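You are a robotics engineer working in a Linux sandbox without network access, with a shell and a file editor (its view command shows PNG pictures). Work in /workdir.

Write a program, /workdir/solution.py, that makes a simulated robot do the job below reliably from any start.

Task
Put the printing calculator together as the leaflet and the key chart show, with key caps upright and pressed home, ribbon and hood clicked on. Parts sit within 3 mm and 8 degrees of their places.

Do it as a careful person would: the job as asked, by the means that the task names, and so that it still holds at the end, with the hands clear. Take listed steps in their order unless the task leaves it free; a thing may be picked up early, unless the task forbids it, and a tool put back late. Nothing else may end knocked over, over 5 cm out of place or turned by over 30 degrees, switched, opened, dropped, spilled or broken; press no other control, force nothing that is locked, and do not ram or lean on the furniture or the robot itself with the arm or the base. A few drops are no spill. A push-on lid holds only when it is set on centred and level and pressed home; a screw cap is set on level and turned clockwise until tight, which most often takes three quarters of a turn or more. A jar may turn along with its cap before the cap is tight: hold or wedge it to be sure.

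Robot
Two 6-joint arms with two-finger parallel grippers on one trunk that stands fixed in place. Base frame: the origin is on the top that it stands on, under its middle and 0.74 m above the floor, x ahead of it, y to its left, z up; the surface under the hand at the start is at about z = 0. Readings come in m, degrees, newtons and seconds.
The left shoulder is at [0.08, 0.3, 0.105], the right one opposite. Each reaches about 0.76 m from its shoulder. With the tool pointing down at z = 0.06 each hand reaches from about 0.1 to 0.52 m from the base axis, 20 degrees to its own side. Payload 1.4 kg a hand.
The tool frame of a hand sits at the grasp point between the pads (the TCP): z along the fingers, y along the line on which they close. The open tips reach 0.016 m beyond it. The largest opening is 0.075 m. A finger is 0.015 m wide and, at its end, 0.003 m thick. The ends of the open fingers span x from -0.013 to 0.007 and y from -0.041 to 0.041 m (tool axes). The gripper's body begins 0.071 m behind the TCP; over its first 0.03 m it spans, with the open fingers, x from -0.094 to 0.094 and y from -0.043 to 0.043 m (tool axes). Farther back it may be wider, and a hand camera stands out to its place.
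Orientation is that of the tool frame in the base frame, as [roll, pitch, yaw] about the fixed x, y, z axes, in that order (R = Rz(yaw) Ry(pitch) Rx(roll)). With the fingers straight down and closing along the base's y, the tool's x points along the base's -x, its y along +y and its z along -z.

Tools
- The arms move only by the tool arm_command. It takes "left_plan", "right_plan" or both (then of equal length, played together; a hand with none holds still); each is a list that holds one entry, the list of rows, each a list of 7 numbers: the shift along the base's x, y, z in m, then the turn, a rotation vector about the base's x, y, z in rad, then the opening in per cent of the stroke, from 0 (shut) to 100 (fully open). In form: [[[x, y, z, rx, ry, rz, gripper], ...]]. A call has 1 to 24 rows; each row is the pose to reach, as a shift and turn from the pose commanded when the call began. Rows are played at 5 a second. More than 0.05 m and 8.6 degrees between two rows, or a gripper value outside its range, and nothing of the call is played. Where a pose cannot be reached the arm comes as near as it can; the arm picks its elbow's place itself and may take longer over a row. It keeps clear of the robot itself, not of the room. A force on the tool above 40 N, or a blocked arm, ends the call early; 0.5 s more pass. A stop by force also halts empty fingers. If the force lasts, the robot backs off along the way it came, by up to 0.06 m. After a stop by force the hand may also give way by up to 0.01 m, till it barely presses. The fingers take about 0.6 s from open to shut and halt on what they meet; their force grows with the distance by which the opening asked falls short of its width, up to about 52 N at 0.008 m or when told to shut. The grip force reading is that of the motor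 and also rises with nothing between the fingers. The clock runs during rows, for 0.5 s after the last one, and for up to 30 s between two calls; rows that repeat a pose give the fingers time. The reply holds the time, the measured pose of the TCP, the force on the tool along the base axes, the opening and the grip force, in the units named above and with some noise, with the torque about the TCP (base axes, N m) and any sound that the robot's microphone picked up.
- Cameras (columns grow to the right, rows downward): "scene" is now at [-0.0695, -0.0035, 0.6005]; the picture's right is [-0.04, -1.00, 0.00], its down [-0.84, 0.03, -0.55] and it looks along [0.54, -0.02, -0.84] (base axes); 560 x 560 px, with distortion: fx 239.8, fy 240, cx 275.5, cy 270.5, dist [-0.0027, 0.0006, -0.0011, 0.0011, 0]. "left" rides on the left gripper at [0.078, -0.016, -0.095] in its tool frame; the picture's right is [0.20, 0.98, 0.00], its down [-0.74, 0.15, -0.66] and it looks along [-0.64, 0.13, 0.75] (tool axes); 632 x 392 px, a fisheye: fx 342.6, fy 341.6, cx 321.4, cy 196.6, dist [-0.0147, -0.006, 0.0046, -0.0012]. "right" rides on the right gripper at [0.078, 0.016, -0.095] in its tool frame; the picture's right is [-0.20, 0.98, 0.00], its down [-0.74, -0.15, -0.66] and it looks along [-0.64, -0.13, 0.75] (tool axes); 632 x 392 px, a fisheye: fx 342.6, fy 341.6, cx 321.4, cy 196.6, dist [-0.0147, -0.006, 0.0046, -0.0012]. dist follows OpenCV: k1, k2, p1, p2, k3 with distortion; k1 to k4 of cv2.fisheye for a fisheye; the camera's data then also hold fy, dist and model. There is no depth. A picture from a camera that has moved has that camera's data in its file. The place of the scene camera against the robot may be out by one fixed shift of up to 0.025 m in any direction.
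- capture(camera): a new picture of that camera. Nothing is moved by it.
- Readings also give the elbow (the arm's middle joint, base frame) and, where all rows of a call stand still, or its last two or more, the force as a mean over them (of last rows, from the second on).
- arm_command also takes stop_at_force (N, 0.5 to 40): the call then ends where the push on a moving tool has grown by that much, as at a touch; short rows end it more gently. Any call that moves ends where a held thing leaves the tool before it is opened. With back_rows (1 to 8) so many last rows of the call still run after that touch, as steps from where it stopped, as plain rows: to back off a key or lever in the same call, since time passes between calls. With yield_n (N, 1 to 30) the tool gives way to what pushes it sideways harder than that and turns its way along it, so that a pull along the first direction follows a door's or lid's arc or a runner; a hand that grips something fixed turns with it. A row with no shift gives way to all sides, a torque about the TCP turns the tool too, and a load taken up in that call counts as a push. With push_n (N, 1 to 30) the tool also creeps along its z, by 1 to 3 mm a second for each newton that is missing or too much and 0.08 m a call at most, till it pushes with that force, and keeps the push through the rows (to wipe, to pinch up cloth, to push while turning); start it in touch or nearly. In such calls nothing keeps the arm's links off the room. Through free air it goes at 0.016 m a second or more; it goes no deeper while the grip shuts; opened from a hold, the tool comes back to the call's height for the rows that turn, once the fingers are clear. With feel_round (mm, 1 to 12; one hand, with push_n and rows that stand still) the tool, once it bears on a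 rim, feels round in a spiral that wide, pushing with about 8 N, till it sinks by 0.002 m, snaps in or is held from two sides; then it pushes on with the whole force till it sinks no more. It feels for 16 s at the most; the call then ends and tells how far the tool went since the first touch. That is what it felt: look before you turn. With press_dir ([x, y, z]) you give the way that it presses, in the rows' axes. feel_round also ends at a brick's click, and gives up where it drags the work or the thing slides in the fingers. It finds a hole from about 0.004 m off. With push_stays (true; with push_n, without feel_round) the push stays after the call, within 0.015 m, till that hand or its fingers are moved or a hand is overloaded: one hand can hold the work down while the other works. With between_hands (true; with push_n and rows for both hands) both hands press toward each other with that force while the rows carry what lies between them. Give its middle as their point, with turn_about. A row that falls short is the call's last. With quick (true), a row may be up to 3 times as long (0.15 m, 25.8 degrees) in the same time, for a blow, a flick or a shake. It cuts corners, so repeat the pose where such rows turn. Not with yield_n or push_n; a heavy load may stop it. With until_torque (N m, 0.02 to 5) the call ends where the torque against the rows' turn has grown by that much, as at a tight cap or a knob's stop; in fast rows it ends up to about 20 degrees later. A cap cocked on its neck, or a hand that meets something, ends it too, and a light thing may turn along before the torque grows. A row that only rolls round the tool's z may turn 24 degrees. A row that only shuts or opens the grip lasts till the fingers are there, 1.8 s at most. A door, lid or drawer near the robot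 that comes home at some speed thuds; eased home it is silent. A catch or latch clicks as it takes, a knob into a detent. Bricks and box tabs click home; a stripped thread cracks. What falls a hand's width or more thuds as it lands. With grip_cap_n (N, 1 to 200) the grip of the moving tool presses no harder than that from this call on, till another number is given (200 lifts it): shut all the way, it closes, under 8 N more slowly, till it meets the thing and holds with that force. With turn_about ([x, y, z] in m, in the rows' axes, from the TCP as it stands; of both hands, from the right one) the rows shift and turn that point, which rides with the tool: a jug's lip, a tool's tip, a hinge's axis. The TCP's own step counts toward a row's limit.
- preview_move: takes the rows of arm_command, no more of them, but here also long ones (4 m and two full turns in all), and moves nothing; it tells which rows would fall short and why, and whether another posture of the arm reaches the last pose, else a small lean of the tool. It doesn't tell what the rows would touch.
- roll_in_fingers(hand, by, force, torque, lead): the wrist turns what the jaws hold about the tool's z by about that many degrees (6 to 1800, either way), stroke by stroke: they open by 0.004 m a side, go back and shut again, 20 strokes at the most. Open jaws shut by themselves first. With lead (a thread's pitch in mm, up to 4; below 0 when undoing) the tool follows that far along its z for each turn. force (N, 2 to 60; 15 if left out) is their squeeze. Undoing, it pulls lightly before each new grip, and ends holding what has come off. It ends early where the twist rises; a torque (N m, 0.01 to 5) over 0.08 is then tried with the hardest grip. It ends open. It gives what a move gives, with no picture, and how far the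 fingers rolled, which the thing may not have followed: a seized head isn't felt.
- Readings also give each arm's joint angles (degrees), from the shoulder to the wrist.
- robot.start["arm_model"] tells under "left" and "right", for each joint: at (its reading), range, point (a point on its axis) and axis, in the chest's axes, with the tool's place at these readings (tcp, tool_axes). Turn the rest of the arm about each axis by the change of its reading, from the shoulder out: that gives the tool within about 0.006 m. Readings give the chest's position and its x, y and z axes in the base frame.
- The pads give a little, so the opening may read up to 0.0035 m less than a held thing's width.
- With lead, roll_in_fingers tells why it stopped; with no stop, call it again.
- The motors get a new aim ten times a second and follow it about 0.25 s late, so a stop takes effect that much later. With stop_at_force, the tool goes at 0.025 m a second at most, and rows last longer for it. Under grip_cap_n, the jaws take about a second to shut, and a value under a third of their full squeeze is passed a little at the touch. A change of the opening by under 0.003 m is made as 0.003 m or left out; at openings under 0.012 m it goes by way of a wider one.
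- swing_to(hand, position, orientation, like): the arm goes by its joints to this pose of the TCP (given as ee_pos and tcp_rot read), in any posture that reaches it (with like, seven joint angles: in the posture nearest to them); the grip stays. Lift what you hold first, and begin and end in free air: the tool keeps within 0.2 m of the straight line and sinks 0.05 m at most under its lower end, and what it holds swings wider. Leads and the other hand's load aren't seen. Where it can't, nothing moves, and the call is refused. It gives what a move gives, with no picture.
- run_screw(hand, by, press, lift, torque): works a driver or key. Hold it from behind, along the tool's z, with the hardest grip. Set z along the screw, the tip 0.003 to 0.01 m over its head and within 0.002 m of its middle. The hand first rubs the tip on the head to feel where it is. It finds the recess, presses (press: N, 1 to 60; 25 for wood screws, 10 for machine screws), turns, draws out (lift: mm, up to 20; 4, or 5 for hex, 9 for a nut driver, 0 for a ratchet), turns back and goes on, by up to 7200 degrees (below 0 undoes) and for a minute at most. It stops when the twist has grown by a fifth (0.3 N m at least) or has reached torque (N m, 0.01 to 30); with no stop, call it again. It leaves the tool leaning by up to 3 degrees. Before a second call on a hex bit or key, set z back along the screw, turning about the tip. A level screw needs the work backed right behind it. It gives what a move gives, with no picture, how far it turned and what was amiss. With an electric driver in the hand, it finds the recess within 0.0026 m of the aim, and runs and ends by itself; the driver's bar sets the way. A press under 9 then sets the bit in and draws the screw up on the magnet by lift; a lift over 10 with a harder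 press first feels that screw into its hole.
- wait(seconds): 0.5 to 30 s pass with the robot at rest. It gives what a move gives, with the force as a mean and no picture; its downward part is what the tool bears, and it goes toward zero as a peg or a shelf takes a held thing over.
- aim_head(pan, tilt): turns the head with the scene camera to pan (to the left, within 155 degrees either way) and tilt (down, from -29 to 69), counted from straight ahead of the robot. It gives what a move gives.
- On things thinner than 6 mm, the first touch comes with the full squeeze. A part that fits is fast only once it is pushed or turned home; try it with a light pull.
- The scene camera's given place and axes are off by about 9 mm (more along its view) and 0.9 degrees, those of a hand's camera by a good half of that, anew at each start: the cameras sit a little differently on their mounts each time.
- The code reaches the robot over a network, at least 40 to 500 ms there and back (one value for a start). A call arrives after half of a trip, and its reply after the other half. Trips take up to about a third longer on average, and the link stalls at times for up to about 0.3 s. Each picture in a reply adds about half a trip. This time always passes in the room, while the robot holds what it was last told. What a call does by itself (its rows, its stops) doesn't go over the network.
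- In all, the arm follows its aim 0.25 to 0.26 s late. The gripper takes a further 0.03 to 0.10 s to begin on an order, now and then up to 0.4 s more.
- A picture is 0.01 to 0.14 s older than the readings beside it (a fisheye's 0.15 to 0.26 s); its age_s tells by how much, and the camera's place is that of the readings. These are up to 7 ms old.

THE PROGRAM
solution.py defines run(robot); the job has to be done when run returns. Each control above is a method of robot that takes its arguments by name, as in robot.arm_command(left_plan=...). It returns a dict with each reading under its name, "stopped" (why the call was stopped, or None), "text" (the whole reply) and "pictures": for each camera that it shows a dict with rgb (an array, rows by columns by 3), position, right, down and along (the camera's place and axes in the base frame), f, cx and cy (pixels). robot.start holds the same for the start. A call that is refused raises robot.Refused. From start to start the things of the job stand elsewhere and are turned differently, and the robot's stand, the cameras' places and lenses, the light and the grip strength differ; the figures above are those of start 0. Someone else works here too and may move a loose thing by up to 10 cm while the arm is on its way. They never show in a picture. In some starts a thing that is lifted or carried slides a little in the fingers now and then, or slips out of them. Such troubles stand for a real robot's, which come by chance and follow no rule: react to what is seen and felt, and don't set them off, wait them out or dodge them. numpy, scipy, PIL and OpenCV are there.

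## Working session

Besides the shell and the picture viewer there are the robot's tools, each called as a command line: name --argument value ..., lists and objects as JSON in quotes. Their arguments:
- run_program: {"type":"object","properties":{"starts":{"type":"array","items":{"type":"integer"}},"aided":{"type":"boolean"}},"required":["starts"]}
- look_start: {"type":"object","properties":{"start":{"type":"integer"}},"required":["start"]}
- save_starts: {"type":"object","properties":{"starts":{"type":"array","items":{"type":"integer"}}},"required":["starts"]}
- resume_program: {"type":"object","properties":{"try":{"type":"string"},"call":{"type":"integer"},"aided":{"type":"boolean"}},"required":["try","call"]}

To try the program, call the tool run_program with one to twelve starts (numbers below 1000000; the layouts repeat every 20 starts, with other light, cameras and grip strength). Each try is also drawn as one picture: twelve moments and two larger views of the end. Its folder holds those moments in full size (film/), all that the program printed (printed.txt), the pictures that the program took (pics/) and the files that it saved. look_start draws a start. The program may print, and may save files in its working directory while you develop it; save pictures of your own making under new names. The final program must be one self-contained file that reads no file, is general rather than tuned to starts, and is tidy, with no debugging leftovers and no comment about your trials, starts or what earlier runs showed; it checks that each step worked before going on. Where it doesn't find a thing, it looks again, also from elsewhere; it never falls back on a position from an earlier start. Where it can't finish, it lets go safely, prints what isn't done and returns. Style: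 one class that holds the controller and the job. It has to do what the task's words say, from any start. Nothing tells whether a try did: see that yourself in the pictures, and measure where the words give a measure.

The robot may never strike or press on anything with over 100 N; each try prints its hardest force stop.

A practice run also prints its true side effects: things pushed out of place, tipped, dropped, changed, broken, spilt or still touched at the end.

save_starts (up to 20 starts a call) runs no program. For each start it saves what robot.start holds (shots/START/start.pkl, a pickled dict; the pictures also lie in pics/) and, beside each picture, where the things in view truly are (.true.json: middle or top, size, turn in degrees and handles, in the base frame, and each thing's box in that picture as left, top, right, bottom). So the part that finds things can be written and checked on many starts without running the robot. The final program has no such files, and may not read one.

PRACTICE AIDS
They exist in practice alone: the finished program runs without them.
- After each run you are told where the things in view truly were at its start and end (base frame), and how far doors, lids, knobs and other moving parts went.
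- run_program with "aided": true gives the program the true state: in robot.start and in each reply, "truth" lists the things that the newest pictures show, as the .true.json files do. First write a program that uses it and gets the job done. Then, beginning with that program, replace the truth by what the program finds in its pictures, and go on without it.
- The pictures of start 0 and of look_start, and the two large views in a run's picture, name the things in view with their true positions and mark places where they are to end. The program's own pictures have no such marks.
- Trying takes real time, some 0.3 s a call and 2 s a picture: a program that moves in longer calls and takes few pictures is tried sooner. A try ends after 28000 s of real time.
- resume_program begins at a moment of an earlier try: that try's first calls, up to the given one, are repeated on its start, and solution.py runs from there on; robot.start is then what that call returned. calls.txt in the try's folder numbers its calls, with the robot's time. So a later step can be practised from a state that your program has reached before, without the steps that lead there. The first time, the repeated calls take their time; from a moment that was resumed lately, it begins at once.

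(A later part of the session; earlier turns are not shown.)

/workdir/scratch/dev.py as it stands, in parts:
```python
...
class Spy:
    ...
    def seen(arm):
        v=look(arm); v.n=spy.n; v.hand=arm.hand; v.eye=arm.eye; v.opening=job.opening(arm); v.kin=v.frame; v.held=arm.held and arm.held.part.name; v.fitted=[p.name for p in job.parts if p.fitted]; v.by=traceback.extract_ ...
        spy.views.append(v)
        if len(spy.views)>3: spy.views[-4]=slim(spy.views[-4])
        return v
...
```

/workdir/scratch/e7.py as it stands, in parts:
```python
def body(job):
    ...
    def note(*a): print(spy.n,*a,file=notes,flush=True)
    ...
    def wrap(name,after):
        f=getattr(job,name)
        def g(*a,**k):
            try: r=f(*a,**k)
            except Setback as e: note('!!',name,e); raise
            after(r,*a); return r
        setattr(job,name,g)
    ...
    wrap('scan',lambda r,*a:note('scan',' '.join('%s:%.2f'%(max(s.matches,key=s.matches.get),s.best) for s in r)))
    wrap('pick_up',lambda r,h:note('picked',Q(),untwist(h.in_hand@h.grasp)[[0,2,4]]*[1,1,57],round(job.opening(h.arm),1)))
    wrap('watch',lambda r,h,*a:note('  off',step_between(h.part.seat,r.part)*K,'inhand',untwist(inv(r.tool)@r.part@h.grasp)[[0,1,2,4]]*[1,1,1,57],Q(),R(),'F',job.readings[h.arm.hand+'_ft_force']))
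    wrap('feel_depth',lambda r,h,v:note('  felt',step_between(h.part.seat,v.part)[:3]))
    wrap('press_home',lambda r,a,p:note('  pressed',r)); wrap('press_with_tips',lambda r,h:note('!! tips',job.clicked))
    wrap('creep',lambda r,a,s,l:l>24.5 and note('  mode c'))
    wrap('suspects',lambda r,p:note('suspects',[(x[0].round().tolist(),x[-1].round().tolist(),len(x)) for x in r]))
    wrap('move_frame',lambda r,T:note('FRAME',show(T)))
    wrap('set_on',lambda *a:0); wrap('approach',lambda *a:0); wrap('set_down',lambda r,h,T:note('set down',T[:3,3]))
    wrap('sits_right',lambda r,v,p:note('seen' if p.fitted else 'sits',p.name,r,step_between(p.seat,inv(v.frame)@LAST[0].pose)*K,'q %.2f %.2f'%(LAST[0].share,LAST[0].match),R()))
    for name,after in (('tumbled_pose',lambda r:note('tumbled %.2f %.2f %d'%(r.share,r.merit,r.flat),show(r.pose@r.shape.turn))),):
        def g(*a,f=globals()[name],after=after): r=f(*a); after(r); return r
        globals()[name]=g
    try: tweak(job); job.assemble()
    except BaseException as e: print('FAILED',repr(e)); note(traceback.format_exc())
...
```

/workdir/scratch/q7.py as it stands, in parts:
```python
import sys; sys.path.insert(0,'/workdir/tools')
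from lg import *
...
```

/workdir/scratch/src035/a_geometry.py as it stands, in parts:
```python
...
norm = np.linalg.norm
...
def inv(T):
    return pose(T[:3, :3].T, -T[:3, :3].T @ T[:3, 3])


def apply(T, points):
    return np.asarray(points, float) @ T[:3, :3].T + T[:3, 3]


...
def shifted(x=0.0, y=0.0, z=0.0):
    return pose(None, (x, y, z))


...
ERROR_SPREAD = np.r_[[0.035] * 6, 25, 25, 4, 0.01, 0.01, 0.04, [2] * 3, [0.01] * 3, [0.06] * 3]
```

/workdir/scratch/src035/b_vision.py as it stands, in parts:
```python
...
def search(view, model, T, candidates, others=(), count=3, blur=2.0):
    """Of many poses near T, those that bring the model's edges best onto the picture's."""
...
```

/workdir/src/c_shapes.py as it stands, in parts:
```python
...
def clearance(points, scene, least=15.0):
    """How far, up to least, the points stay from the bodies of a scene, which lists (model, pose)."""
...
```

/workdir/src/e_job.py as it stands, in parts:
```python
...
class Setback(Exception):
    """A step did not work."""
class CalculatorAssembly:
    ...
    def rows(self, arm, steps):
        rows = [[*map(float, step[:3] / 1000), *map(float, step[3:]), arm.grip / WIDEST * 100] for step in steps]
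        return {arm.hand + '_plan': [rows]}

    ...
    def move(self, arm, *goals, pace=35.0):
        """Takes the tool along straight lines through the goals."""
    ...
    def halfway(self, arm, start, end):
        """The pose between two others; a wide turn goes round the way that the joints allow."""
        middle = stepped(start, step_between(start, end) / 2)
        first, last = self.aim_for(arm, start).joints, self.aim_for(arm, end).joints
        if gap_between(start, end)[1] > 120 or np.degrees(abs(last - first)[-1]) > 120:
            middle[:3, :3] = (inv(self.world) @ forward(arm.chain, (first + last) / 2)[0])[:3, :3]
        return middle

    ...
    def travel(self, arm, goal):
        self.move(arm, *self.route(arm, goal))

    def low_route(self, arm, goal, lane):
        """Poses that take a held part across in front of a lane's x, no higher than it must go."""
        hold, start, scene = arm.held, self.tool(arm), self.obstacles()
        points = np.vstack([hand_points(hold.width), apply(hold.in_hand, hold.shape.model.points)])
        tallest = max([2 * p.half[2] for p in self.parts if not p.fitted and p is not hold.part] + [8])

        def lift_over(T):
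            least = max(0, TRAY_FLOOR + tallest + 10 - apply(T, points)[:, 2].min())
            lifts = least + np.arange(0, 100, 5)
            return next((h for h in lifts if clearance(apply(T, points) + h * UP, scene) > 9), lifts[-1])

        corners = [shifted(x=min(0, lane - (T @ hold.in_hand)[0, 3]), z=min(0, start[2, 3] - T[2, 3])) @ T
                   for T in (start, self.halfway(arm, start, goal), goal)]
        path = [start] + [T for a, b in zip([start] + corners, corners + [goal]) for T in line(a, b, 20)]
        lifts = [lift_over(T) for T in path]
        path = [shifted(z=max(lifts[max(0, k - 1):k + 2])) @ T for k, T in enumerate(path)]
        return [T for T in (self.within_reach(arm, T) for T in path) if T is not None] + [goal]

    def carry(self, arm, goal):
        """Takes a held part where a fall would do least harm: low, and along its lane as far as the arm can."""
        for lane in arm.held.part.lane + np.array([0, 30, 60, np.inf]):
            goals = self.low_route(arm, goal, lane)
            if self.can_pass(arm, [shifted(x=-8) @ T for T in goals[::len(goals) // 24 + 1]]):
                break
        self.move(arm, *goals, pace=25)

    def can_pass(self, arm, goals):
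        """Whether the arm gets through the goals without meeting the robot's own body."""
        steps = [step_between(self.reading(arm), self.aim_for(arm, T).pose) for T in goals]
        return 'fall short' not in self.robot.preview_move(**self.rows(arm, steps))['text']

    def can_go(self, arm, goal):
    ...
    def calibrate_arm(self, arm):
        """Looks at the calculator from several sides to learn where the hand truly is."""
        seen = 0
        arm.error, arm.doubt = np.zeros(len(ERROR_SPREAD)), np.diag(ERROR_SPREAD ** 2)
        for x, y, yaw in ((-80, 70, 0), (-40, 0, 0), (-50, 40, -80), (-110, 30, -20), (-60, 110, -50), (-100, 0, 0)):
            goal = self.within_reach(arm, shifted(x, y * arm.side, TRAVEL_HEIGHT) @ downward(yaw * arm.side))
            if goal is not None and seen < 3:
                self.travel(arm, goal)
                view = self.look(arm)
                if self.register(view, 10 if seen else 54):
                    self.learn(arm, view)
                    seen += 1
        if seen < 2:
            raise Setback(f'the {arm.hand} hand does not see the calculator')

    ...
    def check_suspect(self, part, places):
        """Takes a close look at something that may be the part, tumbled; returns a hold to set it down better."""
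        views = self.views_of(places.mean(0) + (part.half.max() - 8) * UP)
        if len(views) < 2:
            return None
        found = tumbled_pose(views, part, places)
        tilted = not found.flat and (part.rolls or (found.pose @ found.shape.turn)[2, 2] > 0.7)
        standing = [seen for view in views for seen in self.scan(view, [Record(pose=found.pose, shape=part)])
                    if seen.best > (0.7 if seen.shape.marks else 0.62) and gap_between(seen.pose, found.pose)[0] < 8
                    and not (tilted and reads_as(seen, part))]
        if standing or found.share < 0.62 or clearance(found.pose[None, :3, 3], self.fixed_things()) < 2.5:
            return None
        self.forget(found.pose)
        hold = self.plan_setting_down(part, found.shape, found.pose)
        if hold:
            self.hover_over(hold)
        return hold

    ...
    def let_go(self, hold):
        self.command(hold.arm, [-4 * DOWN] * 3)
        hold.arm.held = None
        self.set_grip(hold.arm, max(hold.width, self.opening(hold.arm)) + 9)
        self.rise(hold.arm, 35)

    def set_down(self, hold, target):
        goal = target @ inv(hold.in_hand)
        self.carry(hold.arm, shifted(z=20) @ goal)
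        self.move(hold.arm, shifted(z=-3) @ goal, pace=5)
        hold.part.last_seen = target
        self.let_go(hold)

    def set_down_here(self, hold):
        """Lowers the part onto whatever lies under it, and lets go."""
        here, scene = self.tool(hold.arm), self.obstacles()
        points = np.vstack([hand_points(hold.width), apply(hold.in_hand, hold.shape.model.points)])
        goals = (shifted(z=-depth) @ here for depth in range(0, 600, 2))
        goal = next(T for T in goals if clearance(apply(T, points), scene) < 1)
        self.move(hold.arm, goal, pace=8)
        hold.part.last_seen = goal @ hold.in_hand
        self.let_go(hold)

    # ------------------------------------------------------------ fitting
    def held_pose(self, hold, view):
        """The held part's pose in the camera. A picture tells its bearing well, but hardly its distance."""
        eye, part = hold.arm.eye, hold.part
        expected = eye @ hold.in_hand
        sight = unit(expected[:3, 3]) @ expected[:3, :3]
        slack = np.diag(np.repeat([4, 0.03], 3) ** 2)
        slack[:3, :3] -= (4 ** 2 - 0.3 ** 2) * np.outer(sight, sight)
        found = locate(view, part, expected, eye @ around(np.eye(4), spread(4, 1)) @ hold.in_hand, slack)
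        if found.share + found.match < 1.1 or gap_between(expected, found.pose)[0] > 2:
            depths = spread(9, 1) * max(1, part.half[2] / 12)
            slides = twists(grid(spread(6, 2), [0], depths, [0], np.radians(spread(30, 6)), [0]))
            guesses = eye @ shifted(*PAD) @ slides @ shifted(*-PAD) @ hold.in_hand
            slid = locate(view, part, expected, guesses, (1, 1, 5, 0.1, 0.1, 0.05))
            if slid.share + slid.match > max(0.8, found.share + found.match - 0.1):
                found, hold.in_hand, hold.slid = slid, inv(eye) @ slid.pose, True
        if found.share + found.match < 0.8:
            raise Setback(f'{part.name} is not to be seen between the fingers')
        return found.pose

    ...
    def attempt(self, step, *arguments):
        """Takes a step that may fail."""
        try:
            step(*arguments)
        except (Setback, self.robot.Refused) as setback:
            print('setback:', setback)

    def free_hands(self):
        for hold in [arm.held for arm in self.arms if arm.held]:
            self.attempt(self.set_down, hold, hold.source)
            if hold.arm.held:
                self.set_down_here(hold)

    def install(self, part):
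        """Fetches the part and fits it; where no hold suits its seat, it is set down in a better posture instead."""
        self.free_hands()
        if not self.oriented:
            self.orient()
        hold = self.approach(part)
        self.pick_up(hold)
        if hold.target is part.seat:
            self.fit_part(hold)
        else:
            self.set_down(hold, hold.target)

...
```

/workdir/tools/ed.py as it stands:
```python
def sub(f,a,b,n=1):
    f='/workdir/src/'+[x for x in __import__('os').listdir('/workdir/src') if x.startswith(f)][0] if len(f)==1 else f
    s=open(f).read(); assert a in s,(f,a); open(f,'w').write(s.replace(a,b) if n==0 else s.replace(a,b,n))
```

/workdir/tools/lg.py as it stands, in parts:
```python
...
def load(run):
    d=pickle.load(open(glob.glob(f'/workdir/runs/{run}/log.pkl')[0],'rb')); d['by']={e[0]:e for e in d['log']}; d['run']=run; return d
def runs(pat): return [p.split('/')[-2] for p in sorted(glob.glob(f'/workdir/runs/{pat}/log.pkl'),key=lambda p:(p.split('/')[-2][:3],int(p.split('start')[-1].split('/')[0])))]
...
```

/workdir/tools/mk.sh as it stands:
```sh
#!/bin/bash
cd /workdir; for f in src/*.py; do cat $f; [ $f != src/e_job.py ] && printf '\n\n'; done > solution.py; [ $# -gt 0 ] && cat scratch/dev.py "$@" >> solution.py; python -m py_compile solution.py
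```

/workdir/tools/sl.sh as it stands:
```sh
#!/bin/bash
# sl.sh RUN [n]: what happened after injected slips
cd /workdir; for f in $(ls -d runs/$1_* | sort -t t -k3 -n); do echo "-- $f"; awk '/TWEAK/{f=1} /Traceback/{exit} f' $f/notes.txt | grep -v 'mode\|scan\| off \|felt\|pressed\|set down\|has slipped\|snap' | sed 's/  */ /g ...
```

```bash
cd /workdir && for f in runs/*/notes.txt; do awk -v f=$f '/FRAME/ && $1>20 {print f, $0}' $f; done | sed 's/  */ /g' | cut -c1-120 | head -20; cat > scratch/p37.py <<'EOF'
import sys; sys.path.insert(0,'/workdir/tools')
from ed import sub
sub('e','''        corners = [shifted(x=min(0, lane - (T @ hold.in_hand)[0, 3]), z=min(0, start[2, 3] - T[2, 3])) @ T
                   for T in (start, self.halfway(arm, start, goal), goal)]
''','''        corners = [shifted(x=min(0, lane - (T @ hold.in_hand)[0, 3]), z=min(0, start[2, 3] - T[2, 3])) @ T
                   for T in (self.halfway(arm, start, goal), goal)]
''')
sub('e','''[shifted(x=-8) @ T for T in goals[::len(goals) // 24 + 1]]''','''[shifted(x=-8) @ T for T in goals]''')
sub('e','''        return 'fall short' not in self.robot.preview_move(**self.rows(arm, steps))['text']
''','''        return not any('fall short' in self.robot.preview_move(**self.rows(arm, steps[first:first + 24]))['text']
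                       for first in range(0, len(steps), 24))
''')
sub('e','if slid.share + slid.match > max(0.8, found.share + found.match - 0.1):','if slid.share + slid.match > max(1, found.share + found.match - 0.1):')
sub('e','''        if found.share + found.match < 0.8:
            raise Setback(f'{part.name} is not to be seen between the fingers')''','''        if found.share + found.match < 1:
            raise Setback(f'{part.name} does not sit squarely between the fingers')''')
sub('e','''    def set_down(self, hold, target):
        goal = target @ inv(hold.in_hand)
        self.carry(hold.arm, shifted(z=20) @ goal)
        self.move(hold.arm, shifted(z=-3) @ goal, pace=5)
        hold.part.last_seen = target
        self.let_go(hold)
''','''    def lower_and_let_go(self, hold, goal):
        self.move(hold.arm, goal, pace=5)
        hold.part.last_seen = goal @ hold.in_hand
        self.let_go(hold)

    def set_down(self, hold):
        goal = hold.target @ inv(hold.in_hand)
        self.carry(hold.arm, shifted(z=20) @ goal)
        self.lower_and_let_go(hold, shifted(z=-3) @ goal)

    def put_back(self, hold):
        """Takes a part that may hang anyhow in the fingers high over everything, back to where it stood."""
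        goal = hold.source @ hold.grasp
        self.travel(hold.arm, shifted(z=25) @ goal)
        self.lower_and_let_go(hold, goal)
''')
sub('e','''        goal = next(T for T in goals if clearance(apply(T, points), scene) < 1)
        self.move(hold.arm, goal, pace=8)
        hold.part.last_seen = goal @ hold.in_hand
        self.let_go(hold)
''','''        self.lower_and_let_go(hold, next(T for T in goals if clearance(apply(T, points), scene) < 1))
''')
sub('e','self.attempt(self.set_down, hold, hold.source)','self.attempt(self.put_back, hold)')
sub('e','self.set_down(hold, hold.target)','self.set_down(hold)')
sub('/workdir/scratch/e7.py',"wrap('set_down',lambda r,h,T:note('set down',T[:3,3]))","wrap('lower_and_let_go',lambda r,h,T:note('set down',T[:3,3])); wrap('put_back',lambda r,h:note('!! put back'))")
EOF
python scratch/p37.py; awk 'length>120' src/*.py; tools/sl.sh 035 60 | grep -v "picked\|== plan\|sits\|seen" | awk '/start2$/{s=1} /start3$/{s=0} !s' | cut -c1-140 | tail -75
```

```text
runs/019_start9/notes.txt 463 FRAME [ 2.7 -1.73 -3.79] [-3.16 0.21 -0.59]
runs/022_start110/notes.txt 227 FRAME [ 3.13 -8.76 2.37] [-1.48 -0.34 -0.22]
runs/022_start110/notes.txt 231 FRAME [-1.44 -4.76 3.91] [-1.69 0.21 -0.04]
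runs/022_start110/notes.txt 366 FRAME [-1.32 14.15 0.24] [ 0.55 -0.1 0.36]
runs/022_start110/notes.txt 400 FRAME [-0.59 -0.48 7.32] [ 0.03 -0.02 0.04]
runs/022_start110/notes.txt 560 FRAME [ 1.64 -10.11 3.33] [-1.78 -0.24 -0.29]
runs/022_start110/notes.txt 564 FRAME [ 4.75 -5.42 2.67] [-2.06 -1.59 -2.54]
runs/022_start110/notes.txt 573 FRAME [-6.36 16.78 0.73] [0.98 0.02 2.84]
runs/023_start0/notes.txt 248 FRAME [-1.73 -0.77 3.47] [-0. -0.08 -0.27]
runs/023_start2/notes.txt 298 FRAME [-0.3 0.01 0.57] [-0. 0.07 -0. ]
runs/023_start4/notes.txt 250 FRAME [-0.25 0.05 19.1 ] [0.03 0.03 0.01]
runs/029_start210/notes.txt 207 FRAME [ 1.75 0.08 -4.42] [-0.01 -0.09 -0.1 ]
runs/032_start6/notes.txt 172 FRAME [4.04 0.39 1.4 ] [ 0.05 -0.03 -0.26]
runs/032_start9/notes.txt 200 FRAME [-1.86 -0.06 5.24] [0.19 0.06 0.04]
runs/033_start304/notes.txt 221 FRAME [ 1.17 3.14 -6.36] [-0.01 -0.13 -1.11]
runs/033_start305/notes.txt 132 FRAME [ 0.22 0.04 -5.33] [-0. 0.01 -0.02]
runs/035_start2/notes.txt 404 FRAME [ 8.53 -92.93 -2.03] [-0.28 0.01 28.42]
runs/035_start2/notes.txt 420 FRAME [-0.01 0. -1.99] [-0.28 0.01 -0.01]
runs/035_start2/notes.txt 436 FRAME [-0.02 0.02 -1.96] [-0.28 0.02 0.01]
runs/035_start2/notes.txt 597 FRAME [-0.01 -0.01 -1.94] [-0.28 0.01 0.01]
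161 suspects [([-10, 95, 7], [-45, 85, 57], 6), ([-42, 30, 54], [-42, 30, 70], 3)]
167 tumbled 0.81 1.21 1 [-13.53 93.56 6.1 ] [-179.84 0.44 119.88]
167 == move 9 None [-13.53 93.56 6.1 ] [-179.84 0.44 119.88] None
173 tumbled 0.96 1.22 0 [-12.15 20.82 57.54] [1.38 -0.88 -89.91]
266 !! approach 9 is not to be found within reach
-- runs/035_start3
120 TWEAK slip 7 creep 0.46
133 !! tips True
151 TWEAK slip 8 rise 0.23
155 suspects [([-86, -243, 7], [-92, -241, 17], 2), ([-90, -233, 8], [-90, -233, 18], 2)]
161 tumbled 0.86 1.26 1 [-91.59 -235.67 12.33] [-0.7 -0.14 -3.02]
384 TWEAK slip 3 rise 0.54
388 suspects [([48, 178, 7], [40, 173, 18], 3)]
394 tumbled 0.87 1.27 1 [49.7 174.08 10.49] [0.82 -0.67 -1.99]
-- runs/035_start6
144 TWEAK slip 7 rise 0.5
148 suspects [([-3, 208, 8], [-10, 204, 17], 2)]
154 tumbled 0.92 1.32 1 [-5.61 208.73 9.57] [-0.01 -0.06 7.82]
317 TWEAK slip 6 creep 0.28
322 # arm_command None ['right hand out of reach, approached as far as the arm can: row 3 (row 3: joint 4 at its end (1 is at the shoulder);
332 suspects [([-63, -6, 45], [-75, -8, 63], 3), ([-43, -10, 60], [-43, -10, 70], 2)]
338 tumbled 0.99 1.13 0 [-63.12 -8.68 43.62] [-4.78 60.81 -3.63]
341 == move 6 r-0/-12 -2 [-63.12 -8.68 43.62] [-4.78 60.81 -3.63] tool 1/17 -> -0/36 at [-60. -235. 14.24] left 8
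358 suspects [([-58, -237, 7], [-65, -233, 18], 3), ([-91, -294, 8], [-91, -294, 18], 2)]
364 tumbled 0.88 1.27 1 [-63.85 -235.52 12.14] [-178.97 0.26 177.55]
366 == move 6 r-0/36 -23 [-63.85 -235.52 12.14] [-178.97 0.26 177.55] tool -2/36 -> 90/-36 at [-60. -260. 13.84] left 45
381 suspects [([-53, -259, 8], [-59, -255, 18], 2), ([-95, -178, 7], [-101, -175, 17], 2), ([-91, -294, 8], [-91, -294, 18], 2)]
387 tumbled 0.83 1.19 1 [-58.14 -257.38 13.53] [47.24 89.6 -44.26]
389 == move 6 r-0/-36 19 [-58.14 -257.38 13.53] [47.24 89.6 -44.26] tool -92/-36 -> -0/36 at [-60. -260. 12.56] left 3
405 suspects [([-50, -259, 8], [-56, -256, 18], 2), ([-95, -178, 7], [-101, -175, 17], 2), ([-91, -294, 8], [-91, -294, 18], 2)]
411 tumbled 0.83 1.24 1 [-56.25 -257.97 12.44] [-0.93 -0.69 0.13]
493 TWEAK slip 2 rise 0.56
497 suspects [([-97, -180, 7], [-103, -178, 17], 2), ([-99, -173, 8], [-99, -173, 18], 2)]
503 tumbled 0.85 1.25 1 [-99.54 -174.23 11.59] [0.36 0.01 -78.79]
-- runs/035_start7
347 TWEAK slip 2 carry 0.82
362 suspects [([-98, 28, 45], [-105, 27, 58], 3), ([-74, 21, 54], [-74, 21, 64], 2), ([-27, -167, 7], [-33, -164, 17], 2), ([12, -168, 7], [
368 tumbled 0.96 1.21 0 [-94.8 27.93 38.77] [-36.67 57.38 1.03]
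370 == move 2 l-0/-12 9 [-94.8 27.93 38.77] [-36.67 57.38 1.03] tool 33/15 -> -0/36 at [0. 195. 14.24] left 8
385 suspects [([8, 196, 8], [1, 193, 18], 2)]
391 tumbled 0.86 1.26 1 [-3.2 193.24 9.14] [0.06 0.09 0.61]
424 TWEAK slip 3 rise 0.34
428 suspects [([48, 188, 8], [41, 185, 17], 2), ([-11, 185, 7], [-18, 181, 18], 3), ([58, 248, 8], [51, 244, 17], 2), ([-3, 246, 8], [-9, 24
434 tumbled 0.84 1.25 1 [48.07 183.46 8.6 ] [-0.38 0.09 -6.44]
471 TWEAK slip T creep 0.5
486 suspects [([-59, -50, 57], [-69, -48, 74], 3)]
492 tumbled 0.75 0.93 0 [-63.15 -50.18 44.13] [1.05 59.68 -0.23]
498 == move T r-0/-24 -3 [-63.15 -50.18 44.13] [1.05 59.68 -0.23] tool -1/6 -> -0/24 at [-60. -235. 14.24] left 8
513 suspects [([-71, -232, 7], [-76, -228, 17], 2), ([-60, -235, 8], [-60, -235, 18], 2), ([-58, -47, 61], [-67, -46, 75], 3)]
519 tumbled 0.81 1.23 1 [-67.37 -233.64 9.89] [0.22 -0.3 -89.43]
-- runs/035_start10
114 TWEAK slip 7 creep 0.46
128 suspects [([7, 111, 8], [-0, 109, 17], 2), ([-12, 52, 66], [-12, 52, 76], 2), ([1, 209, 8], [1, 209, 18], 2)]
134 tumbled 0.78 1.17 1 [-0.62 103.95 6.41] [179.75 0.23 90.57]
136 == move 7 l-0/36 -27 [-0.62 103.95 6.41] [179.75 0.23 90.57] tool -89/36 -> 90/-36 at [0. 195. 13.84] left 45
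152 suspects [([22, 207, 8], [15, 205, 17], 2), ([0, 195, 8], [0, 195, 18], 2), ([1, 209, 8], [1, 209, 18], 2)]
158 tumbled 0.80 1.02 0 [3.43 196.97 12.57] [76.18 88.93 -13.35]
160 == move 7 l-0/-12 17 [3.43 196.97 12.57] [76.18 88.93 -13.35] tool -90/-12 -> -0/36 at [0. 195. 14.24] left 8
175 suspects [([3, 208, 8], [-4, 205, 17], 2), ([0, 195, 8], [0, 195, 18], 2)]
181 tumbled 0.76 1.05 0 [-9.06 196.3 10.83] [-3.61 0. -20.1 ]
183 == move 7 l-0/0 27 [-9.06 196.3 10.83] [-3.61 0. -20.1 ] tool -20/-0 -> -0/0 at [0. 195. 10.3] left 0
198 suspects [([15, 203, 8], [8, 201, 17], 2), ([0, 195, 8], [0, 195, 18], 2), ([1, 209, 8], [1, 209, 18], 2)]
204 tumbled 0.88 1.17 0 [0.89 195. 9.54] [1.51 -1.73 -89.09]
206 == move 7 l-0/12 25 [0.89 195. 9.54] [1.51 -1.73 -89.09] tool -89/14 -> -0/12 at [0. 195. 10.3] left 0
221 suspects [([15, 203, 8], [8, 201, 17], 2), ([0, 195, 8], [0, 195, 18], 2), ([1, 209, 8], [1, 209, 18], 2)]
227 tumbled 0.86 1.16 0 [-0.27 194.34 10.31] [-0.11 -1.4 -90.12]
229 == move 7 l90/0 24 [-0.27 194.34 10.31] [-0.11 -1.4 -90.12] tool -0/-0 -> 90/0 at [0. 195. 10.3] left 0
244 suspects [([15, 203, 8], [8, 201, 17], 2), ([0, 195, 8], [0, 195, 18], 2), ([1, 209, 8], [1, 209, 18], 2)]
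250 tumbled 0.84 1.13 0 [2.27 194.12 10.5 ] [0.74 -0.78 -90.16]
252 == move 7 l-0/24 23 [2.27 194.12 10.5 ] [0.74 -0.78 -90.16] tool -90/25 -> -0/24 at [0. 195. 10.3] left 0
267 suspects [([15, 203, 8], [8, 201, 17], 2), ([0, 195, 8], [0, 195, 18], 2), ([1, 209, 8], [1, 209, 18], 2)]
273 tumbled 0.78 1.20 1 [0.39 193.36 10.22] [0. -0.24 -89.55]
310 TWEAK slip 8 rise 0.23
314 suspects [([-108, -236, 8], [-114, -232, 18], 2), ([-94, -233, 8], [-94, -233, 18], 2), ([-192, -377, 8], [-196, -370, 17], 2), ([-184, 
320 tumbled 0.87 1.27 1 [-94.84 -232.5 11.18] [-0.37 -0.19 -4.38]
```

```bash
cd /workdir && cat > scratch/p38.py <<'EOF'
import sys; sys.path.insert(0,'/workdir/tools')
from ed import sub
sub('e','''        tilted = not found.flat and (part.rolls or (found.pose @ found.shape.turn)[2, 2] > 0.7)
''','''        upward = (found.pose @ found.shape.turn)[2]
        tilted = abs(upward[1]) > 0.1 if part.rolls else 0.7 < upward[2] < 0.99
''')
sub('e','''        seen = 0
        arm.error, arm.doubt = np.zeros(len(ERROR_SPREAD)), np.diag(ERROR_SPREAD ** 2)
''','''        seen, arm.doubt = 0, np.diag(ERROR_SPREAD ** 2)
''')
EOF
python scratch/p38.py; awk 'length>120' src/*.py
cat > scratch/putback.py <<'EOF'
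def tweak(job):
    held_pose=job.held_pose; count={}
    def failing(hold,view):
        n=count[hold.part.name]=count.get(hold.part.name,0)+1
        if hold.part.name in ('ribbon','hood','roll','8','5') and n==2:
            job.spy.note('TWEAK bad fit',hold.part.name); raise Setback('bad fit')
        if hold.part.name in ('2',) and n==2:
            job.spy.note('TWEAK reorient',hold.part.name); job.oriented=False; raise Setback('lost')
        return held_pose(hold,view)
    job.held_pose=failing
    put_back=job.put_back
    def pb(hold):
        if hold.part.name=='5' and not count.get('pb'):
            count['pb']=1; job.travel(hold.arm,shifted(-30,130,100)@hold.grasp); job.spy.note('TWEAK set down here'); raise Setback('no way back')
        return put_back(hold)
    job.put_back=pb
EOF
tools/mk.sh scratch/e7.py scratch/putback.py
```

```text
(no output)
```

run_program --starts '[2,9,304]' --aided true

```text
start 2: the program ran to its end; ended at 1558 s after 702 calls; force stops 0; side effects: none; picture: runs/036_start2/film.png
truly, at the start (base frame, m): paper roll middle [0.29, -0.185, 0.028], turned -90.0 degrees; zero key cap middle [0.178, 0.229, 0.011], turned -100.0 degrees; one key cap middle [0.296, 0.225, 0.011], turned -93.0 degrees; two key cap middle [0.205, -0.17, 0.011], turned 6.0 degrees; three key cap middle [0.354, 0.163, 0.011], turned -96.0 degrees; four key cap middle [0.236, 0.227, 0.011], turned -179.0 degrees; five key cap middle [0.357, 0.283, 0.011], turned -99.0 degrees; six key cap middle [0.205, -0.29, 0.011], turned -90.0 degrees; seven key cap middle [0.294, 0.165, 0.011], turned 5.0 degrees; eight key cap middle [0.205, -0.23, 0.011], turned -93.0 degrees; nine key cap middle [0.297, 0.285, 0.011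], turned -178.0 degrees; total key cap middle [0.234, 0.167, 0.011], turned -98.0 degrees; plus key cap middle [0.355, 0.223, 0.011], turned -91.0 degrees; minus key cap middle [0.237, 0.287, 0.011], turned 6.0 degrees; ribbon cassette middle [0.29, -0.285, 0.012], turned -90.0 degrees; printer hood middle [0.373, -0.23, 0.016], turned -90.0 degrees
truly, at the end (base frame, m): paper roll middle [0.408, 0.0, 0.078], turned -90.0 degrees; zero key cap middle [0.195, 0.021, 0.04], turned -90.0 degrees; one key cap middle [0.226, 0.052, 0.046], turned -90.0 degrees; two key cap middle [0.226, 0.021, 0.046], turned -89.0 degrees; three key cap middle [0.226, -0.01, 0.046], turned -90.0 degrees; four key cap middle [0.257, 0.052, 0.052], turned -90.0 degrees; five key cap middle [0.257, 0.021, 0.052], turned -90.0 degrees; six key cap middle [0.257, -0.01, 0.052], turned -90.0 degrees; seven key cap middle [0.288, 0.052, 0.058], turned -90.0 degrees; eight key cap middle [0.288, 0.021, 0.058], turned -90.0 degrees; nine key cap middle [0.288, -0.01, 0.058], turned -90.0 degrees; total key cap middle [0.226, -0.05, 0.046], turned -90.0 degrees; plus key cap middle [0.257, -0.05, 0.052], turned -90.0 degrees; minus key cap middle [0.288, -0.05, 0.058], turned -90.0 degrees; printer hood middle [0.339, 0.0, 0.062], turned -90.0 degrees; hood tray middle [0.29, -0.23, 0.006], turned -90.0 degrees
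setback: bad fit
setback: bad fit
setback: bad fit
setback: bad fit
setback: bad fit
setback: no way back
setback: 5 is askew between the fingers
setback: 5 is askew between the fingers
setback: 5 is askew between the fingers
setback: lost
the calculator is put together
calls 702 pictures 185 cpu 365 clock 1557.5

start 9: the program ran to its end; ended at 1844 s after 812 calls; force stops 0; side effects: none; picture: runs/036_start9/film.png
truly, at the start (base frame, m): paper roll middle [0.34, -0.085, 0.028], turned -90.0 degrees; zero key cap middle [0.227, 0.347, 0.011], turned -98.0 degrees; one key cap middle [0.345, 0.347, 0.011], turned -91.0 degrees; two key cap middle [0.255, -0.07, 0.011], turned 6.0 degrees; three key cap middle [0.405, 0.288, 0.011], turned -94.0 degrees; four key cap middle [0.285, 0.347, 0.011], turned -177.0 degrees; five key cap middle [0.405, 0.408, 0.011], turned -97.0 degrees; six key cap middle [0.255, -0.19, 0.011], turned -90.0 degrees; seven key cap middle [0.345, 0.287, 0.011], turned 7.0 degrees; eight key cap middle [0.255, -0.13, 0.011], turned -93.0 degrees; nine key cap middle [0.345, 0.407, 0.011], turned -176.0 degrees; total key cap middle [0.285, 0.287, 0.011], turned -96.0 degrees; plus key cap middle [0.405, 0.348, 0.011], turned -89.0 degrees; minus key cap middle [0.285, 0.407, 0.011], turned 8.0 degrees; ribbon cassette middle [0.34, -0.185, 0.012], turned -90.0 degrees; printer hood middle [0.423, -0.13, 0.016], turned -90.0 degrees
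truly, at the end (base frame, m): paper roll middle [0.457, 0.101, 0.078], turned -90.0 degrees; zero key cap middle [0.26, 0.405, 0.011], turned -98.0 degrees; one key cap middle [0.378, 0.405, 0.011], turned -91.0 degrees; two key cap middle [0.255, -0.07, 0.011], turned 6.0 degrees; three key cap middle [0.439, 0.345, 0.011], turned -91.0 degrees; four key cap middle [0.307, 0.152, 0.052], turned -90.0 degrees; five key cap middle [0.353, 0.286, 0.007], turned 0.0 degrees; six key cap middle [0.255, -0.19, 0.011], turned -90.0 degrees; seven key cap middle [0.338, 0.152, 0.058], turned -91.0 degrees; eight key cap middle [0.338, 0.121, 0.058], turned -91.0 degrees; nine key cap middle [0.338, 0.09, 0.058], turned -90.0 degrees; total key cap middle [0.319, 0.345, 0.011], turned -96.0 degrees; plus key cap middle [0.438, 0.405, 0.011], turned -89.0 degrees; minus key cap middle [0.338, 0.05, 0.058], turned -90.0 degrees; printer hood middle [0.389, 0.1, 0.062], turned -90.0 degrees; key tray middle [0.358, 0.405, 0.006], turned -90.0 degrees
setback: bad fit
setback: bad fit
setback: bad fit
setback: bad fit
setback: bad fit
setback: no way back
setback: the fingers do not get round 5
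setback: the fingers do not get round 5
setback: the fingers do not get round 5
setback: 5 could not be fitted
not done, still to be fitted: 5 6 + 1 2 3 T 0
calls 812 pictures 187 cpu 732 clock 1843.9

start 304: the program ran to its end; ended at 1380 s after 673 calls; force stops 0; side effects: none; picture: runs/036_start304/film.png
truly, at the start (base frame, m): paper roll middle [0.34, -0.185, 0.028], turned -90.0 degrees; zero key cap middle [0.235, 0.236, 0.011], turned -95.0 degrees; one key cap middle [0.352, 0.241, 0.011], turned -88.0 degrees; two key cap middle [0.255, -0.17, 0.011], turned 6.0 degrees; three key cap middle [0.415, 0.184, 0.011], turned -91.0 degrees; four key cap middle [0.293, 0.238, 0.011], turned -174.0 degrees; five key cap middle [0.409, 0.304, 0.011], turned -94.0 degrees; six key cap middle [0.255, -0.29, 0.011], turned -90.0 degrees; seven key cap middle [0.355, 0.181, 0.011], turned 10.0 degrees; eight key cap middle [0.255, -0.23, 0.011], turned -93.0 degrees; nine key cap middle [0.35, 0.301, 0.011], turned -173.0 degrees; total key cap middle [0.295, 0.178, 0.011], turned -93.0 degrees; plus key cap middle [0.412, 0.244, 0.011], turned -86.0 degrees; minus key cap middle [0.29, 0.298, 0.011], turned 11.0 degrees; ribbon cassette middle [0.34, -0.285, 0.012], turned -90.0 degrees; printer hood middle [0.423, -0.23, 0.016], turned -90.0 degrees
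truly, at the end (base frame, m): paper roll middle [0.456, 0.0, 0.078], turned -90.0 degrees; zero key cap middle [0.245, 0.021, 0.04], turned -89.0 degrees; one key cap middle [0.276, 0.052, 0.046], turned -90.0 degrees; two key cap middle [0.276, 0.021, 0.046], turned -90.0 degrees; three key cap middle [0.276, -0.01, 0.046], turned -90.0 degrees; four key cap middle [0.307, 0.052, 0.052], turned -90.0 degrees; five key cap middle [0.307, 0.021, 0.052], turned -91.0 degrees; six key cap middle [0.307, -0.01, 0.052], turned -90.0 degrees; seven key cap middle [0.338, 0.052, 0.058], turned -90.0 degrees; eight key cap middle [0.338, 0.021, 0.058], turned -90.0 degrees; nine key cap middle [0.338, -0.01, 0.058], turned -90.0 degrees; total key cap middle [0.276, -0.05, 0.046], turned -90.0 degrees; plus key cap middle [0.307, -0.05, 0.052], turned -90.0 degrees; minus key cap middle [0.338, -0.05, 0.058], turned -90.0 degrees; printer hood middle [0.389, 0.0, 0.062], turned -90.0 degrees; hood tray middle [0.34, -0.23, 0.006], turned -90.0 degrees
setback: bad fit
setback: bad fit
setback: bad fit
setback: bad fit
setback: bad fit
setback: no way back
setback: lost
the calculator is put together
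calls 673 pictures 178 cpu 342 clock 1380.0
```

```bash
cd /workdir; for s in 2 9; do echo "-- $s"; sed -n '/TWEAK set down here/,/sits 5/p' runs/036_start$s/notes.txt | grep -v 'mode\| scan \| off ' | sed 's/  */ /g; s/\[ /[/g' | cut -c1-170 | head -42; done; cat > scratch/q7.py <<'EOF'
import sys; sys.path.insert(0,'/workdir/tools')
from lg import *
np.set_printoptions(suppress=True,precision=0,linewidth=220)
for r in ('036_start2','036_start9'):
  d=load(r); last={}
  for n,name,k,x in d['log']:
    for t in x.get('truth',[]):
        if t['name'].startswith(('key tray','five')):
            c=np.array(t['centre'])*1000
            if t['name'] not in last or norm(c-last[t['name']])>(3 if 'tray' in t['name'] else 12) and ('tray' in t['name'] or c[2]<20): print(r,n,name,t['name'],c,round(t['yaw']),np.array(t['foot_top_z'])*1000, t.get('size') if t['name'] not in last else ''); last[t['name']]=c
EOF
python scratch/q7.py
```

```text
-- 2
359 TWEAK set down here
363 set down [-29.18 131.28 15.25]
365 suspects [([-23.0, 133.0, 7.0], [-29.0, 131.0, 17.0], 2), ([-2.0, 285.0, 8.0], [-8.0, 280.0, 17.0], 2), ([-60.0, 293.0, 8.0], [-65.0, 288.0, 18.0], 2), ([58.0, 285.0,
371 tumbled 0.81 1.22 1 [-31.41 131.21 10.34] [0.26 0.16 -89.41]
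373 == plan 5 l-0/20 spare 24 merit 37 [-31.07 131.31 9.69] [0. 0. 0.04]
382 !! pick_up 5 is askew between the fingers
384 suspects [([-23.0, 133.0, 7.0], [-29.0, 131.0, 17.0], 2), ([-2.0, 285.0, 8.0], [-8.0, 280.0, 17.0], 2), ([-57.0, 293.0, 8.0], [-63.0, 289.0, 18.0], 2), ([58.0, 285.0,
390 tumbled 0.86 1.26 1 [-30.29 130.65 9.87] [0.05 -0.18 -1.19]
392 == plan 5 l-0/30 spare 24 merit 36 [-30.22 130.78 9.64] [0. 0. -1.21]
401 !! pick_up 5 is askew between the fingers
403 suspects [([-23.0, 135.0, 7.0], [-29.0, 133.0, 17.0], 2), ([2.0, 237.0, 8.0], [-4.0, 233.0, 18.0], 2), ([-115.0, 258.0, 7.0], [-119.0, 253.0, 17.0], 2), ([59.0, 176.0
409 tumbled 0.85 1.25 1 [-30.72 133.01 9.95] [0.39 -0.01 -1.48]
412 == plan 5 r-0/20 spare 24 merit 35 [-30.2 133.07 9.11] [0. 0. -1.61]
421 !! pick_up 5 is askew between the fingers
423 suspects [([-26.0, 135.0, 7.0], [-32.0, 133.0, 17.0], 2), ([-115.0, 260.0, 7.0], [-119.0, 256.0, 17.0], 2), ([-61.0, 176.0, 7.0], [-66.0, 173.0, 17.0], 2), ([2.0, 239
429 tumbled 0.73 1.13 1 [-32.43 133.2 10.14] [-0.2 0.65 -91.31]
431 == plan 5 l-90/5 spare 24 merit 35 [-31.8 133.6 9.5] [0. 0. -0.87]
438 picked q 0.85 0.89 [0.85 -0.77 0.02] 16.3
446 # arm_command None ['heard: snap']
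446 pressed True
450 sits 5 True [-0.45 -0.18 -0.23 0.15 0.52 0.62] q 0.94 0.85 reg 0.60 437
-- 9
383 TWEAK set down here
387 set down [-31.09 132.3 17.45]
389 suspects [([-25.0, 130.0, 8.0], [-31.0, 127.0, 17.0], 2), ([57.0, 308.0, 8.0], [57.0, 308.0, 18.0], 2)]
395 tumbled 0.90 1.20 1 [-31.94 126.52 8.33] [179.52 89.05 90.24]
397 == move 5 l90/0 spare 24 merit -20 [-31.94 126.52 8.33] [179.52 89.05 90.24] tool 1/0 -> -0/0 at [0. 195. 12.3] left 40
404 picked q 0.73 0.73 [0. -2.38 0.03] 16.1
410 set down [0.8 195. 19.52]
412 suspects [([-88.0, 301.0, 8.0], [-93.0, 295.0, 17.0], 2), ([96.0, 252.0, 7.0], [88.0, 246.0, 17.0], 3), ([35.0, 313.0, 7.0], [28.0, 307.0, 17.0], 3), ([10.0, 193.0, 8
418 tumbled 0.67 0.78 0 [-93.25 292.4 12.13] [1.81 4.67 -96.65]
418 == move 5 None [-93.25 292.4 12.13] [1.81 4.67 -96.65] None
418 == plan 5 None [105.52 -115.02 10.69] [0. 0. -98.97]
421 == move 5 r180/24 spare 24 merit 9 [105.52 -115.02 10.69] [0. 0. -98.97] tool 81/24 -> 90/24 at [30. -235. 10.3] left 9
423 == plan 5 None [-261.38 -379.73 10.28] [0. 0. -77.81]
484 == move 5 None [-261.38 -379.73 10.28] [0. 0. -77.81] None
490 tumbled 0.87 1.20 1 [87.75 246.33 10.91] [-0.05 0.05 -92.95]
496 tumbled 0.89 1.17 1 [27.09 307.8 12.57] [0.32 -0.36 -90.17]
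502 tumbled 0.81 1.12 1 [-0.97 190.5 8.93] [-177.51 -89.26 -89.75]
504 == move 5 l180/-12 spare 24 merit -1 [-0.97 190.5 8.93] [-177.51 -89.26 -89.75] tool -87/-13 -> -90/36 at [0. 195. 14.24] left 17
516 !! pick_up the fingers do not get round 5
518 suspects [([-88.0, 299.0, 8.0], [-93.0, 293.0, 17.0], 2), ([96.0, 255.0, 7.0], [88.0, 249.0, 17.0], 3), ([35.0, 313.0, 7.0], [28.0, 307.0, 17.0], 3), ([10.0, 195.0, 8
524 tumbled 0.63 0.87 1 [-93.05 292.46 12.16] [0.21 -0.45 -7.89]
524 == move 5 None [-93.05 292.46 12.16] [0.21 -0.45 -7.89] None
530 tumbled 0.90 1.22 1 [88.18 247.08 11.64] [0.18 -0.07 -92.14]
536 tumbled 0.92 1.20 1 [27.55 307.68 12.03] [-0.49 -0.17 -1.02]
542 tumbled 0.79 1.11 1 [-0.84 190.4 8.55] [2.99 -89.44 88.57]
544 == move 5 l180/-12 spare 24 merit -5 [-0.84 190.4 8.55] [2.99 -89.44 88.57] tool -88/-11 -> -90/36 at [0. 195. 14.24] left 17
556 !! pick_up the fingers do not get round 5
558 suspects [([-88.0, 299.0, 8.0], [-93.0, 293.0, 17.0], 2), ([96.0, 255.0, 7.0], [88.0, 249.0, 17.0], 3), ([35.0, 313.0, 7.0], [28.0, 307.0, 17.0], 3), ([10.0, 195.0, 8
564 tumbled 0.64 0.87 1 [-93.3 292.88 12.15] [0.14 -0.63 -7.95]
564 == move 5 None [-93.3 292.88 12.15] [0.14 -0.63 -7.95] None
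570 tumbled 0.88 1.20 1 [87.95 247.17 10.97] [-0.23 -0.16 -2.77]
576 tumbled 0.91 1.19 1 [27.49 307.91 12.42] [-0.4 -0.24 -1.11]
582 tumbled 0.81 1.12 1 [-0.5 190.7 9.03] [34.95 -89.95 58.23]
584 == move 5 l180/-12 spare 24 merit -8 [-0.5 190.7 9.03] [34.95 -89.95 58.23] tool -87/-12 -> -90/36 at [0. 195. 14.24] left 17
596 !! pick_up the fingers do not get round 5
598 suspects [([-88.0, 299.0, 8.0], [-93.0, 293.0, 17.0], 2), ([96.0, 255.0, 7.0], [88.0, 249.0, 17.0], 3), ([35.0, 313.0, 7.0], [28.0, 307.0, 17.0], 3), ([10.0, 195.0, 8
604 tumbled 0.70 0.81 0 [-92.78 293.25 12.51] [174.73 1.4 172.34]
604 == move 5 None [-92.78 293.25 12.51] [174.73 1.4 172.34] None
610 tumbled 0.90 1.23 1 [88.12 247.33 10.91] [0.21 -0.33 -92.46]
616 tumbled 0.86 1.14 1 [27.11 309.65 12.68] [0.38 0.08 -90.45]
622 tumbled 0.89 1.10 0 [-1.14 190.12 8.62] [-11.25 -88.46 102.5 ]
624 == move 5 l-0/24 spare 24 merit -4 [-1.14 190.12 8.62] [-11.25 -88.46 102.5 ] tool 91/22 -> 90/-24 at [0. 195. 14.24] left 17
036_start2 1 arm_command five key cap [357. 283.  11.] -99 [ 4. 17.] [0.017, 0.017, 0.013]
036_start2 194 arm_command key tray [276. 226.   6.] -92 [ 0. 11.] [0.22, 0.27, 0.011]
036_start2 360 arm_command five key cap [269. 130.  16.] -90 [10. 23.] 
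036_start2 399 arm_command key tray [275. 229.   6.] -92 [ 0. 11.] 
036_start9 1 arm_command five key cap [405. 408.  11.] -97 [ 4. 17.] [0.017, 0.017, 0.013]
036_start9 153 arm_command key tray [325. 347.   6.] -90 [ 0. 11.] [0.22, 0.27, 0.011]
036_start9 384 arm_command five key cap [319. 232.  17.] -90 [11. 24.] 
036_start9 404 arm_command key tray [325. 339.  10.] -89 [ 0. 20.] 
036_start9 406 arm_command key tray [355. 402.  22.] -90 [ 7. 37.] 
036_start9 407 arm_command five key cap [349. 291.  10.] -129 [ 1. 19.] 
036_start9 407 arm_command key tray [357. 407.   6.] -90 [ 0. 12.] 
036_start9 637 arm_command five key cap [355. 278.   9.] -84 [ 0. 17.] 
036_start9 658 arm_command five key cap [352. 292.  14.] -89 [ 3. 25.] 
036_start9 725 arm_command five key cap [355. 266.   7.] 178 [ 0. 13.] 
036_start9 746 arm_command five key cap [352. 290.  18.] -91 [ 7. 28.] 
036_start9 748 arm_command five key cap [352. 278.   9.] 89 [ 0. 17.] 
036_start9 778 arm_command five key cap [349. 292.  17.] 180 [ 7. 26.] 
036_start9 779 arm_command five key cap [347. 267.   7.] -180 [ 0. 13.] 
036_start9 808 arm_command five key cap [353. 290.  18.] 0 [ 7. 29.] 
```

```bash
cd /workdir && cat > scratch/q9.py <<'EOF'
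import re,glob,numpy as np
n=0
for f in sorted(glob.glob('/workdir/runs/0*/notes.txt')):
    run=f.split('/')[-2]; seen={}; touched=set(); out=[]
    for l in open(f):
        w=l.split()
        m=re.search(r'== (plan|move) (\S+) .*?\[(.*?)\] \[(.*?)\]',l)
        if m:
            part=m[2]; p=np.array(m[3].split(),float); a=np.array(m[4].split(),float)
            if part not in touched:
                if part in seen and np.linalg.norm(seen[part][:2]-p[:2])>9: out.append(f'{part} {seen[part][:2].round()}->{p.round()}')
                seen[part]=p
        if 'picked' in l or 'pick_up' in l: touched.add(part)
    n+=1
    if out: print(run,'; '.join(out))
print(n)
EOF
python scratch/q9.py | cut -c1-220
```

```text
Traceback (most recent call last):
  File "/workdir/scratch/q9.py", line 9, in <module>
    part=m[2]; p=np.array(m[3].split(),float); a=np.array(m[4].split(),float)
                 ~~~~~~~~^^^^^^^^^^^^^^^^^^^^
ValueError: could not convert string to float: ','
```

```bash
cd /workdir && sed -i "s/np.array(m\[3\].split(),float); a=np.array(m\[4\].split(),float)/np.array(m[3].replace(',',' ').split(),float)/" scratch/q9.py && python scratch/q9.py | cut -c1-220; cat > scratch/q10.py <<'EOF'
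import sys; sys.path.insert(0,'/workdir/tools')
from lg import *
np.set_printoptions(suppress=True,precision=0,linewidth=220)
import glob
for r in runs('0[23]*'):
  if r<'022': continue
  try: d=load(r)
  except Exception as e: continue
  if 'truth' not in d['start']: continue
  last={t['name']:np.array(t['centre'])*1000 for t in d['start']['truth']}; touched=set(); out=[]
  for n,name,k,x in d['log']:
    hands=[np.array(x[h+'_ee_pos'])*1000 for h in('left','right') if h+'_ee_pos' in x]
    for t in x.get('truth',[]):
        c=np.array(t['centre'])*1000; nm=t['name']
        if hands and min(norm(h-c) for h in hands)<32: touched.add(nm)
        if nm in last and nm not in touched and norm(c-last[nm])>5: out.append(f"{n}:{nm.split()[0]}{last[nm]}->{c}")
        last[nm]=c
  if out: print(r,' '.join(out)[:330])
  load.cache_clear()
EOF
python scratch/q10.py
```

```text
022_start113 402:zero[236. 338.  11.]->[294. 312.  11.]
024_start4 32:ribbon[ 340. -285.   12.]->[ 321. -262.   12.]
025_start6 42:printer[ 423. -180.   16.]->[ 434. -182.   16.]
025_start7 109:printer[ 373. -230.   16.]->[ 368. -247.   16.] 110:printer[ 368. -247.   16.]->[ 365. -254.   16.] 111:printer[ 365. -254.   16.]->[ 364. -259.   16.]
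028_start4 136:seven[355. 181.  11.]->[388. 213.  11.]
028_start5 226:total[296. 182.  11.]->[237. 157.  11.]
031_start110 34:ribbon[ 340. -335.   12.]->[ 306. -318.   11.] 35:ribbon[ 306. -318.   11.]->[ 289. -310.   12.]
032_start9 89:printer[ 423. -130.   16.]->[ 436. -102.   16.]
035_start2 344:two[ 205. -170.   11.]->[ 230. -278.   11.] 345:two[ 230. -278.   11.]->[ 105. -329.    9.] 345:hood[ 290. -230.    6.]->[ 323. -323.    6.]
035_start6 56:printer[ 423. -180.   16.]->[ 432. -219.   16.]
036_start9 202:seven[345. 287.  11.]->[359. 304.  11.] 203:seven[359. 304.  11.]->[376. 326.  11.] 404:zero[227. 343.  11.]->[227. 338.  16.] 404:one[345. 344.  11.]->[345. 340.  15.] 404:three[406. 285.  11.]->[406. 280.  16.] 404:total[285. 284.  11.]->[286. 279.  17.] 404:plus[405. 345.  11.]->[405. 340.  14.] 404:key[325. 344.   6.]->[Traceback (most recent call last):
  File "/workdir/scratch/q9.py", line 9, in <module>
    part=m[2]; p=np.array(m[3].replace(',',' ').split(),float)
                 ~~~~~~~~^^^^^^^^^^^^^^^^^^^^^^^^^^^^^^^^^^^^^
ValueError: could not convert string to float: ']))'
```

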